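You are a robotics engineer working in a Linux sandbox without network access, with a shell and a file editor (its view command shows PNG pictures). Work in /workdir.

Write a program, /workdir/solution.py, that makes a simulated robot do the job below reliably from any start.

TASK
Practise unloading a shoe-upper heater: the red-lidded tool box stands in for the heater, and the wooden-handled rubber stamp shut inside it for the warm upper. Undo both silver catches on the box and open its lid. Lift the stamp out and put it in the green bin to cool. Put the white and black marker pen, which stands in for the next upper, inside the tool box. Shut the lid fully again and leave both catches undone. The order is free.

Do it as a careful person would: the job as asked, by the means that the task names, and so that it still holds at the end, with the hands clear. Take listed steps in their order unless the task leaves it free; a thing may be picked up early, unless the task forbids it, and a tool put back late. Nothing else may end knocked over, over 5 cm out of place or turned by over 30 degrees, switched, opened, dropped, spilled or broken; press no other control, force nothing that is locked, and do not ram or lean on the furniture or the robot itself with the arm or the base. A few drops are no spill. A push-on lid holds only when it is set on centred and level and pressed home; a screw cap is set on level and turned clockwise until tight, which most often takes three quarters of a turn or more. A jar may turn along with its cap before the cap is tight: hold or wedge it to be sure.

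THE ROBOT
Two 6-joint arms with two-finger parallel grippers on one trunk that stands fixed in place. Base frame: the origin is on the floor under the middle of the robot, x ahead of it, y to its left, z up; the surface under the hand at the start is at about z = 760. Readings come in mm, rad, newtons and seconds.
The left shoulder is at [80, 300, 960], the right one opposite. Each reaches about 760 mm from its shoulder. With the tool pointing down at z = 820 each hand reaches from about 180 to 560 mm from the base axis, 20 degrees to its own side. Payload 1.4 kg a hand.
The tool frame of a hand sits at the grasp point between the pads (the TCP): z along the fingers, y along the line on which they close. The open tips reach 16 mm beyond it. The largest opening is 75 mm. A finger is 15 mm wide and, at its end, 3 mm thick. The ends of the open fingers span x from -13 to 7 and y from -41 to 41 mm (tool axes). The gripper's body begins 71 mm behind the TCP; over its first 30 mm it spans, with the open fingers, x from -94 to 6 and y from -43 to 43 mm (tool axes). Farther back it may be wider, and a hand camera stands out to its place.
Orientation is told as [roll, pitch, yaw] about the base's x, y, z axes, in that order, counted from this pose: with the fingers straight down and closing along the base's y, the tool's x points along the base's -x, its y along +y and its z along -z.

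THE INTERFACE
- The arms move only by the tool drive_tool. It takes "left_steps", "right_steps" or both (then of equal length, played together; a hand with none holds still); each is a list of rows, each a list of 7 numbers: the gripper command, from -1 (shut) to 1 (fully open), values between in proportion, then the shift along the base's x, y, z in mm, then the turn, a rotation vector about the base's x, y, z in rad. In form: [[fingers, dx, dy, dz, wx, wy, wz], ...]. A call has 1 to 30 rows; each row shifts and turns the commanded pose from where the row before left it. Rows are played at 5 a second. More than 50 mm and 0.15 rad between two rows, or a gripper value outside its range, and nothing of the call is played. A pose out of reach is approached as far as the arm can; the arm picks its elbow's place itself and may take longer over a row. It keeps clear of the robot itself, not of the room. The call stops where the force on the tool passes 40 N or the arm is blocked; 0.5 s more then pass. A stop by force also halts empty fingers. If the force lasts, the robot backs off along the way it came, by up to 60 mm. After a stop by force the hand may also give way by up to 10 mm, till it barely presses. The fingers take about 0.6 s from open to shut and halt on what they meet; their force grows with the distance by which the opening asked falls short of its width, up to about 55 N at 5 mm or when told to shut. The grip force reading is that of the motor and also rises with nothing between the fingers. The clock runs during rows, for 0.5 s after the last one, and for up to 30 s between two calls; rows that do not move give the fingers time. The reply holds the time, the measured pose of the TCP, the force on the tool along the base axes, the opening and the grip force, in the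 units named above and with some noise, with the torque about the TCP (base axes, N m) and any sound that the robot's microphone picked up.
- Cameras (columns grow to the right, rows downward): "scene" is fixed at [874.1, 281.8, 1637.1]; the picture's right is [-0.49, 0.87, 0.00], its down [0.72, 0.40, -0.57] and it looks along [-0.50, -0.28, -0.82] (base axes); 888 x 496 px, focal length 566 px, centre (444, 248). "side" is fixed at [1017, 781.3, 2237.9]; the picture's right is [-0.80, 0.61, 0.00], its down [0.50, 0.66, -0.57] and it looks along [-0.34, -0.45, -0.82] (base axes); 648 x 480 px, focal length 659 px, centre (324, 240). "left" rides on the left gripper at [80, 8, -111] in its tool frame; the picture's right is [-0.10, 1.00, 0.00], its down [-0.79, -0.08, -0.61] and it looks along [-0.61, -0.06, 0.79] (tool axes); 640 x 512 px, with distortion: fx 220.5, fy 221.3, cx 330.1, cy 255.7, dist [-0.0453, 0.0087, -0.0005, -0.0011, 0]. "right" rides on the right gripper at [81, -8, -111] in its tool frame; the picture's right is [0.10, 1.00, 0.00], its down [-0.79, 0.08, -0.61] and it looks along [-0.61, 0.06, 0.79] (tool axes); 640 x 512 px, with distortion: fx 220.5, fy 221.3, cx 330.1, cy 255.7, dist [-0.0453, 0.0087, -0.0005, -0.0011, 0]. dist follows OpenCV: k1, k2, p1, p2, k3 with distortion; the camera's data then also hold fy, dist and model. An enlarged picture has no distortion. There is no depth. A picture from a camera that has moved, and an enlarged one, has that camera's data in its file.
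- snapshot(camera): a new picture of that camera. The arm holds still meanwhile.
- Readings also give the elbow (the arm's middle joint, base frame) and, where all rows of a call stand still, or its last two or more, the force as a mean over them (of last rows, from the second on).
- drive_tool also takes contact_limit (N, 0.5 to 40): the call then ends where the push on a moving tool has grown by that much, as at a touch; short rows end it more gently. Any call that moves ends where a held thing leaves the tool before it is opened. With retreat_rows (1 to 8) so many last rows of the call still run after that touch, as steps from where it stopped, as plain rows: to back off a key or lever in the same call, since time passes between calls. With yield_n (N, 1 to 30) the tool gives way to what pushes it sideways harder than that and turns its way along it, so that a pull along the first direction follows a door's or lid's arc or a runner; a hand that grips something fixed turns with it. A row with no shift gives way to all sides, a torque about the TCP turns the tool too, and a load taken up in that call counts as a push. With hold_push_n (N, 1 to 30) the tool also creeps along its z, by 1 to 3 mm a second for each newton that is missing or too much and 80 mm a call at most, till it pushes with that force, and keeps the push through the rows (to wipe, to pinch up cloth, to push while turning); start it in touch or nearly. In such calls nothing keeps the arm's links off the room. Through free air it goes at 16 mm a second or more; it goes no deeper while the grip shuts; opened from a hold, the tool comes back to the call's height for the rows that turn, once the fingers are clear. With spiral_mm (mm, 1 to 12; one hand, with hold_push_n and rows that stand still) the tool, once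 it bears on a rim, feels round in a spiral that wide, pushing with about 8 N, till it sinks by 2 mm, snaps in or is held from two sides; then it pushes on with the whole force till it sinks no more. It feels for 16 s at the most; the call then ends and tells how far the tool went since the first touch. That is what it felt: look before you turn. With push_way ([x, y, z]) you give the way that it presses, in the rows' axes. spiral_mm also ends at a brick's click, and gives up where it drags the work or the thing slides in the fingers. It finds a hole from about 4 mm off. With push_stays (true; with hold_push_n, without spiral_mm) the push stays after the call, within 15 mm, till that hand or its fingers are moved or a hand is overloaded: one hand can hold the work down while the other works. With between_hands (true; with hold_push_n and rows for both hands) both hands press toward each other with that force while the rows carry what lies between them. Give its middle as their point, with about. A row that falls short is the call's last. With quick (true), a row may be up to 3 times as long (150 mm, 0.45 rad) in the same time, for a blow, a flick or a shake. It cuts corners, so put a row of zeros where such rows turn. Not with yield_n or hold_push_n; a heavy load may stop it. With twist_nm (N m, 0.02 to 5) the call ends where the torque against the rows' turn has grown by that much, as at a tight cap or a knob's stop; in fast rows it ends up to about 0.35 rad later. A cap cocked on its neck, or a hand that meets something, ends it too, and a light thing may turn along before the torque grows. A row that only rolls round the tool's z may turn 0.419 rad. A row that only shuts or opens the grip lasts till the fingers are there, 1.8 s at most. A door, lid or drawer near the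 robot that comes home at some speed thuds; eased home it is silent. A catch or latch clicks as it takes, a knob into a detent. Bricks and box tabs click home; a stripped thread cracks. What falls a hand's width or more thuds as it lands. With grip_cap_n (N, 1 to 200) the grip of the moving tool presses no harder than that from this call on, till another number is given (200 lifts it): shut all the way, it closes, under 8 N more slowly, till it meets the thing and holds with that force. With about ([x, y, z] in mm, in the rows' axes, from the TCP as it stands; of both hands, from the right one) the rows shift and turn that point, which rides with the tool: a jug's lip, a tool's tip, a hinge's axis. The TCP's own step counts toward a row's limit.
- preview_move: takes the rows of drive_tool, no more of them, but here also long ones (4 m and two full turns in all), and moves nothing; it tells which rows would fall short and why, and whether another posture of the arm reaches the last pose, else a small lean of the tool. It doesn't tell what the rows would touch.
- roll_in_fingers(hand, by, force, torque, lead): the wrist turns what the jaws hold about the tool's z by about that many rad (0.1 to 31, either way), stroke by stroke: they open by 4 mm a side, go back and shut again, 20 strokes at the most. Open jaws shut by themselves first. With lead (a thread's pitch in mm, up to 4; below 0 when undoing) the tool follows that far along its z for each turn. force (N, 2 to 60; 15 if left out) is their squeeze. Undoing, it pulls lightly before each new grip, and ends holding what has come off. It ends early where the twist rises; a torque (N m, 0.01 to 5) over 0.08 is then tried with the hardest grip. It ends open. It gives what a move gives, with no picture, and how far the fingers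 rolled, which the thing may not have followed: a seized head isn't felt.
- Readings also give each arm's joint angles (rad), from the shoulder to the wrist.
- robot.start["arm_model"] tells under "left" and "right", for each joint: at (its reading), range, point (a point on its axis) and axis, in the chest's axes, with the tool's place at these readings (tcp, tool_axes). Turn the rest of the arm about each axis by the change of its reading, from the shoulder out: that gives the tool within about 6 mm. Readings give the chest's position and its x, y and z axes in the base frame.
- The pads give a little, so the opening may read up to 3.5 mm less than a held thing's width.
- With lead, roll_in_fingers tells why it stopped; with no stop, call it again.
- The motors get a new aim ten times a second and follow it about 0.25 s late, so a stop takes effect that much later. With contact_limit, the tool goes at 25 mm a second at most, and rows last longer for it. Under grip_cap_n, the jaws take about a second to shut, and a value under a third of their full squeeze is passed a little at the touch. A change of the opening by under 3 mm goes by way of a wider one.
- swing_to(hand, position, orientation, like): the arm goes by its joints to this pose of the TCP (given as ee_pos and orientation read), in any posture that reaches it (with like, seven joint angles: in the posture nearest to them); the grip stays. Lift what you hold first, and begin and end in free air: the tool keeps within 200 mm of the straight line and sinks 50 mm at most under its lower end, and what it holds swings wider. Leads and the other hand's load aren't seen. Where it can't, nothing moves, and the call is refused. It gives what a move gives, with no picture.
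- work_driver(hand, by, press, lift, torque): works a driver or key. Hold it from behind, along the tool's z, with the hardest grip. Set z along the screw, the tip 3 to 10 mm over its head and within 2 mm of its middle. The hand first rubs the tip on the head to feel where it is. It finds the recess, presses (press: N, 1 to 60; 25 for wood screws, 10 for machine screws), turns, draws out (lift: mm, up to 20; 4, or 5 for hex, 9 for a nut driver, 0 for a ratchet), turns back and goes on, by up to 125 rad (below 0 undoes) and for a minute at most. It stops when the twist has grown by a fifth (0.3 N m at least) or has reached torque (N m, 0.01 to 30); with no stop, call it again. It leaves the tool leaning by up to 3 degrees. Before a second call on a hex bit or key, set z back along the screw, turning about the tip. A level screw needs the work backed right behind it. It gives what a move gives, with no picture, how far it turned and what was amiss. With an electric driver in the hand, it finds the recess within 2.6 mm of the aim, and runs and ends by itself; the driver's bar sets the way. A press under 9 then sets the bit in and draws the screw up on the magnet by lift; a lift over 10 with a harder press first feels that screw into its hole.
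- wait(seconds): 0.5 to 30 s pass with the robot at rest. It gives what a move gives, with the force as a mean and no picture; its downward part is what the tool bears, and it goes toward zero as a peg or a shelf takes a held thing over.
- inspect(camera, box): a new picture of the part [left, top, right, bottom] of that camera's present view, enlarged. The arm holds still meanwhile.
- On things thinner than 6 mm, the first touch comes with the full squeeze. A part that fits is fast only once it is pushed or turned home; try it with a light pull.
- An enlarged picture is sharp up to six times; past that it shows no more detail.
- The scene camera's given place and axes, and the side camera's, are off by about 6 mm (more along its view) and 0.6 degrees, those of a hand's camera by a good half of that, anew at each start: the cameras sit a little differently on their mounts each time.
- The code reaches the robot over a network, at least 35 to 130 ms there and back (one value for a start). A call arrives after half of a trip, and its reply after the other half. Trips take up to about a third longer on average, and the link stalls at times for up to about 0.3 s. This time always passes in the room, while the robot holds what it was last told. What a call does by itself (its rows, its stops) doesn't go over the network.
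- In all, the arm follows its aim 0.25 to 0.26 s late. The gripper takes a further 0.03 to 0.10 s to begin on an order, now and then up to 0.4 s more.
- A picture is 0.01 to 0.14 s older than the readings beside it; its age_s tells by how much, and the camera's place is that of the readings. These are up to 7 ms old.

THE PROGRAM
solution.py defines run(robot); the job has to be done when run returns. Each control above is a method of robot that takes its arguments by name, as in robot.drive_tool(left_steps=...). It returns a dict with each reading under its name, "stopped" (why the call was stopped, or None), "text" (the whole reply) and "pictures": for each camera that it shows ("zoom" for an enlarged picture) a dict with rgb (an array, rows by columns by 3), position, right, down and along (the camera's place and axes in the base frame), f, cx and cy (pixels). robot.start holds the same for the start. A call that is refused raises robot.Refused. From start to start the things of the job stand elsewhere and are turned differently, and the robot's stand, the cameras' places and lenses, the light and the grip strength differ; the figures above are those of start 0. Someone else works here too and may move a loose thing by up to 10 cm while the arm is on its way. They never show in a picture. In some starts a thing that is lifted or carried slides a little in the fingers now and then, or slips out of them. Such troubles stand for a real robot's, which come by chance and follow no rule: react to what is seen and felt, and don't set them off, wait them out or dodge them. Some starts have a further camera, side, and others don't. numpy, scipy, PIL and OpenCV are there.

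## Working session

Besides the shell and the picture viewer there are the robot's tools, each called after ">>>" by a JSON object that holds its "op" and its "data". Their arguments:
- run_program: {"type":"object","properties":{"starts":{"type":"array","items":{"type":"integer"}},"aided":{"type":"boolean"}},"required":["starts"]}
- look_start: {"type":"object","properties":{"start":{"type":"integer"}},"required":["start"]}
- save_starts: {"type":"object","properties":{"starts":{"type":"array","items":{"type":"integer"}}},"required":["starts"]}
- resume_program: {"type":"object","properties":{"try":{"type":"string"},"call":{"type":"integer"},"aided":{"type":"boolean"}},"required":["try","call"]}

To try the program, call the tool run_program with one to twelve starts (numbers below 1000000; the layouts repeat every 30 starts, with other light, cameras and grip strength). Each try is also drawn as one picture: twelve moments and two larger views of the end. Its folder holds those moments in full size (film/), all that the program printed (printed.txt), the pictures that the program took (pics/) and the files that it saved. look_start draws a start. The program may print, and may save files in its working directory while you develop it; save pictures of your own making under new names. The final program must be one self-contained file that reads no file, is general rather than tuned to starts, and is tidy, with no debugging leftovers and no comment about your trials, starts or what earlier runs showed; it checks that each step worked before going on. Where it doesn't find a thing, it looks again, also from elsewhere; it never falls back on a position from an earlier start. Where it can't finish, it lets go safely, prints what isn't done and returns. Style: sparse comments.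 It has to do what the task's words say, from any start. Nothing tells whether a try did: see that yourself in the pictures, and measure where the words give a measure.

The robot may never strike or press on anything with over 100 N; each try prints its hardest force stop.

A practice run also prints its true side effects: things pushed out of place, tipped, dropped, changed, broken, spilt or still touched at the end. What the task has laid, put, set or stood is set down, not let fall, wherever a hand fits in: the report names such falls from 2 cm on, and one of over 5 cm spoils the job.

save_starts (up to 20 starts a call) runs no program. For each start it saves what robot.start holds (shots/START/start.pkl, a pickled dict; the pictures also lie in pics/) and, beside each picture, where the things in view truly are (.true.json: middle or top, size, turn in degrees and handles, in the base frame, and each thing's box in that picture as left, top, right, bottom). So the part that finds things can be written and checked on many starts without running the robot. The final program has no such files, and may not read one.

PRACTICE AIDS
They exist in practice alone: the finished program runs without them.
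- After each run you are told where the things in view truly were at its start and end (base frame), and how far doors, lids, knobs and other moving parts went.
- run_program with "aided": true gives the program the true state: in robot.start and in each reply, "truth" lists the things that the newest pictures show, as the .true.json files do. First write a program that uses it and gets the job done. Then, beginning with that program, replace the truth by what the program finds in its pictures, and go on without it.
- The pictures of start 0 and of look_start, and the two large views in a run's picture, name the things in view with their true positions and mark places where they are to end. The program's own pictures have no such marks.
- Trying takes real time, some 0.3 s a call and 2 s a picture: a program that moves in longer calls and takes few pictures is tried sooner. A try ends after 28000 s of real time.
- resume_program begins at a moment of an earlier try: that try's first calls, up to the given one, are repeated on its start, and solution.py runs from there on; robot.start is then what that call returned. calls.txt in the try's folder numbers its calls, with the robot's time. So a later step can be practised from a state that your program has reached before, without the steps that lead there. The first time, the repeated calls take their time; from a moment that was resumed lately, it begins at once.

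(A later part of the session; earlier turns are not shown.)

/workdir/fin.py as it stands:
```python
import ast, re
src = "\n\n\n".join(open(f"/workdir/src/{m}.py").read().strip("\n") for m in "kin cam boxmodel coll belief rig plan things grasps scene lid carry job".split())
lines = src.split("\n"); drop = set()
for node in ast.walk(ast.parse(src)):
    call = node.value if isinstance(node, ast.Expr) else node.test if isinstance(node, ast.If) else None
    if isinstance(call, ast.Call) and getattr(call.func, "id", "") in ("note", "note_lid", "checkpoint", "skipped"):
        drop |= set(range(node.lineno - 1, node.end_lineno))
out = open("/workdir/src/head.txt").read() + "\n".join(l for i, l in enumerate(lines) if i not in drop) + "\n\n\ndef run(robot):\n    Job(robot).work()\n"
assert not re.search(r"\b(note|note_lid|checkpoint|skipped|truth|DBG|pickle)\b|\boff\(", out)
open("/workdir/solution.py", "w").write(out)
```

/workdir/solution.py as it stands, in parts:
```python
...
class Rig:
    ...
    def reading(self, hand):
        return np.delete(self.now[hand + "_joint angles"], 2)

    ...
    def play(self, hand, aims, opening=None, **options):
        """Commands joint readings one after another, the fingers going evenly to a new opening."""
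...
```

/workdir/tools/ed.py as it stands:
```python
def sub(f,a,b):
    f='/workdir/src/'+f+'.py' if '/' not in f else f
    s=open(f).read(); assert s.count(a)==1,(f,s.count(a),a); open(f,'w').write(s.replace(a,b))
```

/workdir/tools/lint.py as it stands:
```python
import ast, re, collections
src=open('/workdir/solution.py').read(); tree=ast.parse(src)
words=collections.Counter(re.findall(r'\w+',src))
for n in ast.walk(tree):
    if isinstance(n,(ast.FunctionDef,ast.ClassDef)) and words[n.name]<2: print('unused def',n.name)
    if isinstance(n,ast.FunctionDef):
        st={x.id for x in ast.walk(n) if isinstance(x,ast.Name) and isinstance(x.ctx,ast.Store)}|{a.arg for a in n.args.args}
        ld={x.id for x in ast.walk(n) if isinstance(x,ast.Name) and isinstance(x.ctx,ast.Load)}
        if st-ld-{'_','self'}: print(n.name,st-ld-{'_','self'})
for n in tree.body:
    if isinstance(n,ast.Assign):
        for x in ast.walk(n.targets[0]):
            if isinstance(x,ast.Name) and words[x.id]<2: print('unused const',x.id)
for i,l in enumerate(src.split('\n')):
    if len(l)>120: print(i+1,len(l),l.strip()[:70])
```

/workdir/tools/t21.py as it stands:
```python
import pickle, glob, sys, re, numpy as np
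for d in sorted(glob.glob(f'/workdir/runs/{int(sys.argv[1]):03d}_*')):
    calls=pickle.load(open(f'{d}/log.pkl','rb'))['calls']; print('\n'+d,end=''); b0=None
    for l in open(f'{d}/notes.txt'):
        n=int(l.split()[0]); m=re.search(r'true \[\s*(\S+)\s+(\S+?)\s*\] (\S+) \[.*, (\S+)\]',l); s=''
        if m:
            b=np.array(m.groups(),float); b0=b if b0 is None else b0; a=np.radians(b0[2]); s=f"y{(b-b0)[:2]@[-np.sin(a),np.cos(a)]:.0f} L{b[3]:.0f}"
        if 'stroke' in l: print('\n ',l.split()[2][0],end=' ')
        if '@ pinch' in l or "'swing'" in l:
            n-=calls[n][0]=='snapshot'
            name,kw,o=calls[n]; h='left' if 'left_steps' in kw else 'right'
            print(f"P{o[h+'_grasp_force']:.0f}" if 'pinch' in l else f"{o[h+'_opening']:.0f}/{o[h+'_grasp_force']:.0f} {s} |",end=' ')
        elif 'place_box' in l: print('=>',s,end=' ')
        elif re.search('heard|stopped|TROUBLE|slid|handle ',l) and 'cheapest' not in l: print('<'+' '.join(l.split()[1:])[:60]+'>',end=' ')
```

```bash
cd /workdir && cp final_v2.py solution.py && python3 tools/t21.py 56; cat src/carry.py
```

```text
/workdir/runs/056_start2030
  l P7 8/24 y-6 L69 | P24 8/23 y-6 L77 | P12 12/13 y-6 L89 | 13/13 y-6 L96 | => y-6 L105 
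  l P34 6/22 y-6 L98 | 5/21 y-6 L92 | 5/23 y-6 L85 | P13 5/13 y-6 L74 | 9/12 y-6 L63 | 13/15 y-6 L56 | 16/15 y-10 L52 | => y-11 L24 => y-11 L-0 
  l P8 8/6 y-19 L69 | 8/13 y-19 L76 | 11/12 y-19 L86 | 16/12 y-19 L97 | => y-19 L105 
  l P25 4/24 y-19 L99 | 4/24 y-19 L92 | 4/24 y-19 L84 | P13 5/12 y-19 L73 | 9/13 y-20 L63 | 12/15 y-24 L58 | 16/14 y-25 L53 | => y-27 L24 <heard thud> => y-27 L-0 
  l P8 8/9 y-34 L70 | 8/11 y-34 L77 | 9/14 y-34 L87 | 11/13 y-34 L96 | => y-34 L105 
  l P22 13/22 y-34 L99 | 13/22 y-34 L93 | 13/22 y-34 L85 | P13 13/10 y-34 L74 | 14/15 y-34 L64 | 14/12 y-34 L56 | 16/15 y-34 L52 | => y-36 L21 <heard thud> => y-36 L-0 
  l P7 8/10 y-54 L70 | 8/11 y-54 L77 | 10/14 y-54 L87 | 16/12 y-54 L98 | => y-54 L105 
  l P23 15/21 y-54 L100 | 13/24 y-54 L94 | 11/21 y-54 L86 | P13 11/8 y-54 L75 | 12/12 y-54 L65 | 13/12 y-54 L57 | 14/14 y-54 L53 | => y-54 L20 => y-56 L-0 GRIP_FORCE = 35
STOPS_ABOVE = (0, 32, 90)
CRAMPED = 10.0


def clearance_for(shape):
    return shape.widths[1] + 20


def rate_ways(space, tools, cost):
    """Costs of the ways down to tool poses; those that the hand already stands over come cheaper."""
    moves = ways_up(tools, (8, *STOPS_ABOVE[1:]))
    now = space.rig.tool(space.hand)
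    away = np.linalg.norm(moves[:, 1:, :3, 3] - now[:3, 3], axis=-1).min(1) / 30
    away += np.linalg.norm(moves[:, 0, :3, :3] - now[:3, :3], axis=(1, 2)) / 0.4
    cost = np.resize(cost, len(moves)) + np.minimum(away, 1.0)
    roomy = np.minimum(space.rate(moves, cost, 1, 8), space.rate(moves, np.where(away < 0.7, cost + 1, np.inf), -1, 3))
    return roomy if np.isfinite(roomy.min()) else space.rate(moves, cost, -2, 0) + CRAMPED


def grasp_options(scene, shape, lid=None):
    """For each hand: the costs of the grasps on a thing, the hand, the ways down to them and the thing in the tool."""
    grasps, cost, in_tool = GRASPS[shape](scene.where[shape])
    for missed in scene.missed_grasps:
        cost = cost + 3 * np.exp(-((grasps - missed)[:, :3, 3] ** 2).sum(1) / 18 ** 2)
    ways, options = ways_up(grasps, STOPS_ABOVE), []
    lifted = apply(scene.where[shape], shape.balls[::2, :3]) + (ways[:, 2:] - ways[:, :1])[..., :3, 3]
    cost = np.tile(cost, 2) + np.maximum(30 - distance_to(scene.containers(lid), lifted).min(1), 0) / 10
    for hand in SIDE:
        space = scene.space(hand, lid, shape)
        space.opening, space.load = clearance_for(shape), None
        options.append((rate_ways(space, grasps, cost), hand, ways, np.tile(in_tool, (2, 1, 1))))
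    return options


def place_option(scene, hand, held, places, cost, lid=None):
    tools = places @ inverse(held.in_tool)
    space = scene.space(hand, lid, held.shape)
    space.opening, space.load = clearance_for(held.shape) - 8, bulk_of(held)
    return rate_ways(space, tools, cost), hand, ways_up(tools, STOPS_ABOVE)


def in_bin(scene, hand, held, carried):
    x, y = grid([-8, 0, 8], [-24, -12, 0, 12, 24])
    spots = apply(scene.where[BIN], np.c_[x, y, 0 * x + FLOOR - BIN_HEIGHT / 2])
    return place_option(scene, hand, held, *places_for(held, spots, (x / 10) ** 2 + (y / 25) ** 2, carried))


def in_box(scene, hand, held, carried):
    x, y = grid(np.arange(-100, 101, 25), np.arange(-30, 46, 15))
    spots = apply(scene.box, np.c_[x, y, 0 * x + FLOOR])
    return place_option(scene, hand, held, *places_for(held, spots, (x / 200) ** 2 + (y / 100) ** 2, carried))


def on_bench(scene, hand, held, carried):
    """Bare places beside the box that stay within reach when its lid is open."""
    x, y = grid(np.arange(240, 421, 15), np.arange(-90, 226, 15))
    places, cost = places_for(held, apply(scene.home, np.c_[x, y, 0 * x]), np.hypot(x - 290, y - 130) / 100, carried)
    cost = cost + np.maximum(np.linalg.norm(places[:, :2, 3] - arm_root(hand)[:2], axis=1) - 560, 0) / 50
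    keep = scene.belief.slack(hand, places @ inverse(held.in_tool)) > 0.15
    places, cost = places[keep], cost[keep]
    footprint = np.stack(grid(np.linspace(-1.15, 1.15, 9) * held.shape.size, [-24, 0, 24], [0]), 1)
    points = footprint @ np.swapaxes(places[:, :3, :3], 1, 2) + places[:, None, :3, 3]
    points[..., 2] = TABLE_Z
    cost = cost + 12 * (1 - scene.bareness(points)).mean(1)
    return place_option(scene, hand, held, places, cost, LID_OPEN)


def plan_grasp(scene, shape):
    options = grasp_options(scene, shape)
    if shape is STAMP:
        for costs, hand, ways, in_tool in options:
            onward, total = {}, np.full(len(costs), np.inf)
            for k in np.argsort(costs):
                if costs[k] >= total.min() or len(onward) > 15:
                    break
                lie = tuple(in_tool[k, :3, 2].round(2) + 0.0)
                if lie not in onward:
                    onward[lie] = in_bin(scene, hand, Held(shape, in_tool[k]), scene.where[shape][:3, :3])[0].min() - 1
                total[k] = costs[k] + onward[lie]
            costs[:] = total
    if all(np.isinf(option[0].min()) for option in options):
        scene.lose(shape, scene.where[shape])
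    k, hand, ways, in_tool = cheapest(options, f"the {shape.name} can't be grasped where it lies")
    note("   grasp", hand, k, in_tool[k, :3, 3], "z", ways[k, 0, :3, 2] @ scene.box[:3, :3] * 10, "y", ways[k, 0, :3, 1] @ scene.box[:3, :3] * 10)
    return hand, ways[k], in_tool[k]


def approach(scene, plan, shape):
    """Brings a hand down a planned way to its last stop, looking and planning anew at each."""
    stop = None
    for _ in range(7):
        hand, way, *rest = plan()
        shift, angle = gap_between(scene.rig.tool(hand), way[stop or 2])
        stop = stop - 1 if stop and shift < 22 and angle < 0.3 else 2
        if stop == 0:
            scene.rig.settle(hand, way[1])
            return (hand, way, *rest)
        if stop == 1:
            if not scene.rig.held[hand]:
                scene.rig.set_fingers(hand, clearance_for(shape))
            scene.rig.glide(hand, way[1], 15)
        else:
            scene.reach(hand, way[2])
        scene.look_again(hand, shape, forget=stop == 2)
        if scene.where[shape] is None:
            raise Trouble(f"the {shape.name} is no longer where it was")
    raise Trouble(f"the hand doesn't get over the {shape.name}")


def grips(rig, hand, shape):
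    return shape.widths[0] < rig.opening(hand) < shape.widths[1]


def pick(scene, shape):
    rig = scene.rig
    hand, way, in_tool = approach(scene, lambda: plan_grasp(scene, shape), shape)
    rig.glide(hand, way[0], 8)
    if scene.where[shape][2, 3] < TABLE_Z + 30:
        rig.track(hand, [shifted(way[0], -2 * UP)], -1.5 * UP)
    else:
        rig.settle(hand, way[0], 2)
    note("down", (rig.tool(hand) - way[0])[:3, 3])
    rig.set_fingers(hand, 0, GRIP_FORCE)
    note("gripped", rig.opening(hand), (rig.tool(hand) - way[0])[:3, 3])
    if not grips(rig, hand, shape):
        rig.set_fingers(hand, clearance_for(shape))
        rig.glide(hand, way[2], 15)
        scene.missed_grasps.append(way[0])
        raise Trouble(f"the grip missed the {shape.name}")
    rig.held[hand], scene.where[shape] = Held(shape, in_tool), None
    rig.glide(hand, way[2], 15)


def put(scene, hand, destination):
    """Sets down what a hand holds, lets go once it bears, and looks where it has come to rest."""
    rig, held = scene.rig, scene.rig.held[hand]
    carried = (rig.tool(hand) @ held.in_tool)[:3, :3]

    def plan():
        option = destination(scene, hand, held, carried)
        k, _, ways = cheapest([option], f"there is no way to set the {held.shape.name} down")
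        note("   place", apply(inverse(scene.box) @ ways[k, 0], held.in_tool[:3, 3]), "z", ways[k, 0, :3, 2] @ scene.box[:3, :3] * 10, "y", ways[k, 0, :3, 1] @ scene.box[:3, :3] * 10)
        return hand, ways[k]

    _, way = approach(scene, plan, BIN)
    rig.glide(hand, way[0], 8)
    rig.track(hand, [shifted(way[0], -3 * UP)], -1.0 * UP)
    note("set down", (rig.tool(hand) - way[0])[:3, 3], rig.lag(hand))
    if rig.tool(hand)[2, 3] > way[0, 2, 3] + 18:
        rig.glide(hand, way[2], 15)
        raise Trouble(f"the {held.shape.name} met something on its way down")
    rig.set_fingers(hand, 0, 5)
    rig.release(hand, clearance_for(held.shape) - 8)
    scene.where[held.shape] = way[0] @ held.in_tool
    rig.glide(hand, way[2], 12)
    rig.set_fingers(hand, FULL_OPENING)
    scene.look_again(hand, held.shape)


def put_below(scene, hand):
    """Lowers what a hand holds onto whatever is under it."""
    rig, shape = scene.rig, scene.rig.held[hand].shape
    way = shifted(rig.tool(hand), np.outer(np.arange(0, 600, 3), -UP))
    q, slack = joints_for(hand, way)
    lowest = way[((slack > 0) & (scene.space(hand).gap(q) > 0)).argmin()]
    rig.glide(hand, lowest, 8)
    rig.release(hand, clearance_for(shape))
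    scene.lose(shape, lowest)
    rig.glide(hand, way[0])


def plan_handover(scene, giver):
    """Poses of both tools with the pen between them over the box, and the pen's pose in the taker."""
    taker, in_giver = other(giver), scene.rig.held[giver].in_tool
    along, pitch, lean, flip = grid(np.arange(-48, 49, 8), [10, 20], [-125, -105, -90, 90, 105, 125], [0, 180])
    takes = on_bar(along, np.where(flip, 1, -1) * pitch, lean, flip, 13)
    given, radii = tool_balls(30)[:, :3], tool_balls(30)[:, 3]
    room = np.array([(np.linalg.norm(apply(in_giver @ T, tool_balls(50)[:, :3])[:, None] - given, axis=-1)
                      - radii[:, None] - radii).min() for T in takes])
    tight = np.where(room > 6, np.maximum(16 - room, 0) / 6, np.inf)
    cost = (along / 40) ** 2 + ((np.abs(lean) - 90) / 40) ** 2 + tight
    best = [k for side in (-1, 1) for way in (0, 180)
            for k in np.argsort(np.where((np.sign(lean) == side) & (flip == way), cost, np.inf))[:2]]
    k, x, y, z, yaw, rise, roll = grid(best, [60, 130], [-70, -20], [190, 240], np.arange(0, 360, 20),
                                       np.arange(-40, 41, 20), np.arange(-80, 81, 20))
    pens = scene.box @ pose(euler("ZYX", yaw, rise, roll), np.c_[x, y, z])
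    moves = {giver: (pens @ inverse(in_giver))[:, None] @ pose(p=np.outer([0, -70], UP)),
             taker: (pens @ takes[k])[:, None] @ pose(p=np.outer([0, -70], UP))}
    cost = cost[k] + (rise / 60) ** 2 + (z - 190) / 100
    for hand in SIDE:
        q, slack = joints_for(hand, moves[hand])
        cost = np.where(slack.min(1) > 0.15, cost + np.linalg.norm((q[:, 0] - REST) * JOINT_COST, axis=1), np.inf)
    picks = np.argsort(cost)[:600]
    cost = cost[picks] + sum(scene.space(hand).rate(moves[hand][picks], np.zeros(len(picks)), 25, 25) for hand in SIDE)
    for n in picks[np.argsort(cost)[:np.isfinite(cost).sum()]]:
        (a, ra), (b, rb) = (arm_balls(hand, joints_for(hand, moves[hand][n, 0])[0], 30) for hand in SIDE)
        if (np.linalg.norm(a[FINGERS:, None] - b[FINGERS:], axis=-1) - ra[FINGERS:, None] - rb[FINGERS:]).min() > 20:
            note("handover", [v[k[n]] for v in (along, pitch, lean, flip, room.round())], [v[n] for v in (x, y, z, yaw, rise, roll)])
            return moves[giver][n], moves[taker][n], inverse(takes[k[n]]) @ pose(euler("XYZ", lean[k[n]], 0, 0))
    raise Trouble("the hands can't meet to pass the pen")


def pass_pen(scene, giver):
    rig, taker = scene.rig, other(giver)
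    (give, give_back), (take, take_back), in_taker = plan_handover(scene, giver)
    scene.reach(giver, give)
    rig.look(giver)
    rig.settle(giver, give)
    scene.swing(taker, joints_for(taker, take_back)[0])
    rig.look(taker)
    rig.set_fingers(taker, 50)
    take = rig.tool(giver) @ inverse(give) @ take
    rig.glide(taker, take)
    rig.settle(taker, take, 2)
    rig.set_fingers(taker, 0, GRIP_FORCE)
    note("taken", rig.opening(taker), rig.opening(giver), rig.lag(taker), rig.lag(giver))
    if not grips(rig, taker, PEN):
        rig.set_fingers(taker, 50)
        rig.glide(taker, take_back, 20)
        raise Trouble("the other hand missed the pen")
    rig.held[taker] = Held(PEN, in_taker)
    rig.release(giver, 32)
    rig.glide(giver, give_back, 20)
    rig.set_fingers(giver, FULL_OPENING)


def slide_box(scene, goal):
    """Slides the shut box over the bench by its handle."""
    rig = scene.rig
    along, pitch, lean, flip = grid(both_ways(20, 40), np.arange(-50, 51, 10), np.arange(-45, 46, 5), [0, 180])
    grasps = shifted(on_bar(along, pitch, lean, flip), HANDLE)
    moves = np.stack([box @ shifted(grasps, height * UP) for box in (scene.box, goal) for height in (0, 45)], 1)
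    cost = np.abs(along) / 60 + (pitch / 40) ** 2 + (lean / 10) ** 2
    options = [(scene.space(hand).rate(moves, cost), hand) for hand in SIDE]
    k, hand = cheapest(options, "the box's handle is out of reach")
    grasp, above = grasps[k], shifted(grasps[k], 45 * UP)
    note("slide", hand, along[k], pitch[k], lean[k], flip[k])
    scene.come_to_box(hand, scene.box @ above)
    rig.set_fingers(hand, 44)
    rig.settle(hand, scene.box @ above, 2)
    rig.glide(hand, scene.box @ grasp)
    rig.track(hand, [scene.box @ grasp], -0.7 * UP)
    rig.set_fingers(hand, 0, GRIP_FORCE)
    in_tool = inverse(rig.tool(hand)) @ scene.box
    note("handle", rig.opening(hand), rig.lag(hand))
    try:
        for force in (3, 4.5, 6):
            way = (goal - rig.tool(hand) @ in_tool)[:3] @ [*HANDLE, 1] * [1, 1, 0]
            if np.linalg.norm(way) < 10 or rig.opening(hand) < 10:
                break
            rig.glide(hand, goal @ inverse(in_tool), 8, force * unit(way))
            note("slid", rig.opening(hand), rig.lag(hand), (goal - rig.tool(hand) @ in_tool)[:3, 3])
    finally:
        box = rig.tool(hand) @ in_tool @ pose(p=HANDLE)
        scene.belief.reset("box", [*box[:2, 3], np.arctan2(box[1, 0], box[0, 0])], [12, 12, 0.04])
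        rig.release(hand, 44)
        rig.glide(hand, shifted(rig.tool(hand), 45 * UP))
        rig.set_fingers(hand, FULL_OPENING)
        scene.read_lid(hand)
    if gap_between(scene.box, goal)[0] > 20:
        raise Trouble("the tool box didn't slide as meant")
```

```bash
cd /workdir/tools && python3 - <<'E'
from ed import sub
sub('rig','''        self.play(hand, [self.reading(hand)])
        self.held[hand], self.asked''','''        with suppress(Trouble):
            self.play(hand, [self.reading(hand)])
        self.held[hand], self.asked''')
E
cd .. && python3 fin.py && awk 'length>120' solution.py; python3 tools/lint.py; diff final_v2.py solution.py; cp solution.py final_v3.py; sed -n 15,66p src/scene.py
```

```text
pen_white {'on_bench'}
stamp_wood {'cell'}
bin_green {'cell', 'on_bench'}
pad_blue {'cell', 'on_bench'}
pad_grey {'cell'}
unused def run
slide_home {'holder'}
look_round {'holder'}
close_box {'holder'}
stand_clear {'holder'}
685c685
<         aims = [self.aim[hand], *aims]
---
>         aims = [self.aim[hand], *np.clip(aims, JOINT_LOW + 0.01, JOINT_HIGH - 0.01)]
696a697,698
>             if "out of reach" in self.now["text"] and np.abs(rows[:, 1:4]).max() > 0.1:
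>                 stop = stop or "a move fell short"
748c750,751
<         self.play(hand, [self.reading(hand)])
---
>         with suppress(Trouble):
>             self.play(hand, [self.reading(hand)])
1545a1549,1551
>             if rig.now[hand + "_grasp_force"] > 18:  # a wall that can't turn in the pinch shoves the box
>                 rig.set_fingers(hand, rig.opening(hand) + 4)
>                 self.pinch(9)
1847c1853
<     along, pitch, lean, flip = grid([-20, 0, 20], np.arange(-50, 51, 10), np.arange(-30, 31, 5), [0, 180])
---
>     along, pitch, lean, flip = grid(both_ways(20, 40), np.arange(-50, 51, 10), np.arange(-45, 46, 5), [0, 180])
1898c1904
<     def undo_catches(self):
---
>     def slide_home(self, holder):
1900a1907,1910
>         return True
> 
>     def undo_catches(self):
>         self.attempt(self.slide_home)
2011a2022,2023
>             if self.scene.box_is_aside:
>                 to_do[self.slide_home] = "sliding the tool box back to its place"

class Scene:
    """What is known of the box and the things round it."""

    def __init__(self, robot):
        self.rig = Rig(robot)
        self.belief = self.rig.belief
        self.where = dict.fromkeys((PEN, STAMP, BIN, INK_PAD))
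        self.lost_at = dict.fromkeys(self.where, np.zeros(2))
        self.least_match = dict.fromkeys(self.where, 0.64)
        self.pressed_catches, self.missed_grasps = set(), []
        self.home, self.bench_views = None, []

    @property
    def box(self):
        return self.belief.box

    @property
    def lid_is_open(self):
        return self.belief.lid > 1

    @property
    def box_is_aside(self):
        shift, angle = gap_between(self.box, self.home)
        return shift > 28 or angle > 0.2

    def stamp_is_in_bin(self):
        return self.where[BIN] is not None and inside(self.where[BIN], BIN_HALF - 8, self.where[STAMP])

    def pen_is_in_box(self):
        return inside(self.box, BOX_HALF - 8, self.where[PEN])

    def containers(self, lid=None):
        blocks = box_blocks(self.box, self.belief.lid if lid is None else lid)
        if self.where[BIN] is not None:
            blocks += tub(shifted(self.where[BIN], -UP * BIN_HEIGHT / 2), BIN_HALF, 4, FLOOR, BIN_HEIGHT)
        return blocks

    def space(self, hand, lid=None, without=None, mate_joints=REST):
        """The room for an arm; the cluttered back of the bench counts as solid."""
        blocks, back = self.containers(lid), 290.0
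        if lid and self.box_is_aside and not self.lid_is_open:
            blocks += box_blocks(self.home, lid)
        for shape in (PEN, STAMP, INK_PAD):
            T, balls = self.where[shape], shape.balls
            if T is not None:
                back = max(back, apply(inverse(self.home), T[:3, 3])[1] + 70)
                if shape is not without:
                    blocks.append(block(T, (balls[:, :3] - balls[:, 3:]).min(0), (balls[:, :3] + balls[:, 3:]).max(0)))
        blocks.append(block(self.home, [-900, back, 0], [600, 900, 420]))
        return Space(self.rig, hand, blocks, mate_joints)
```

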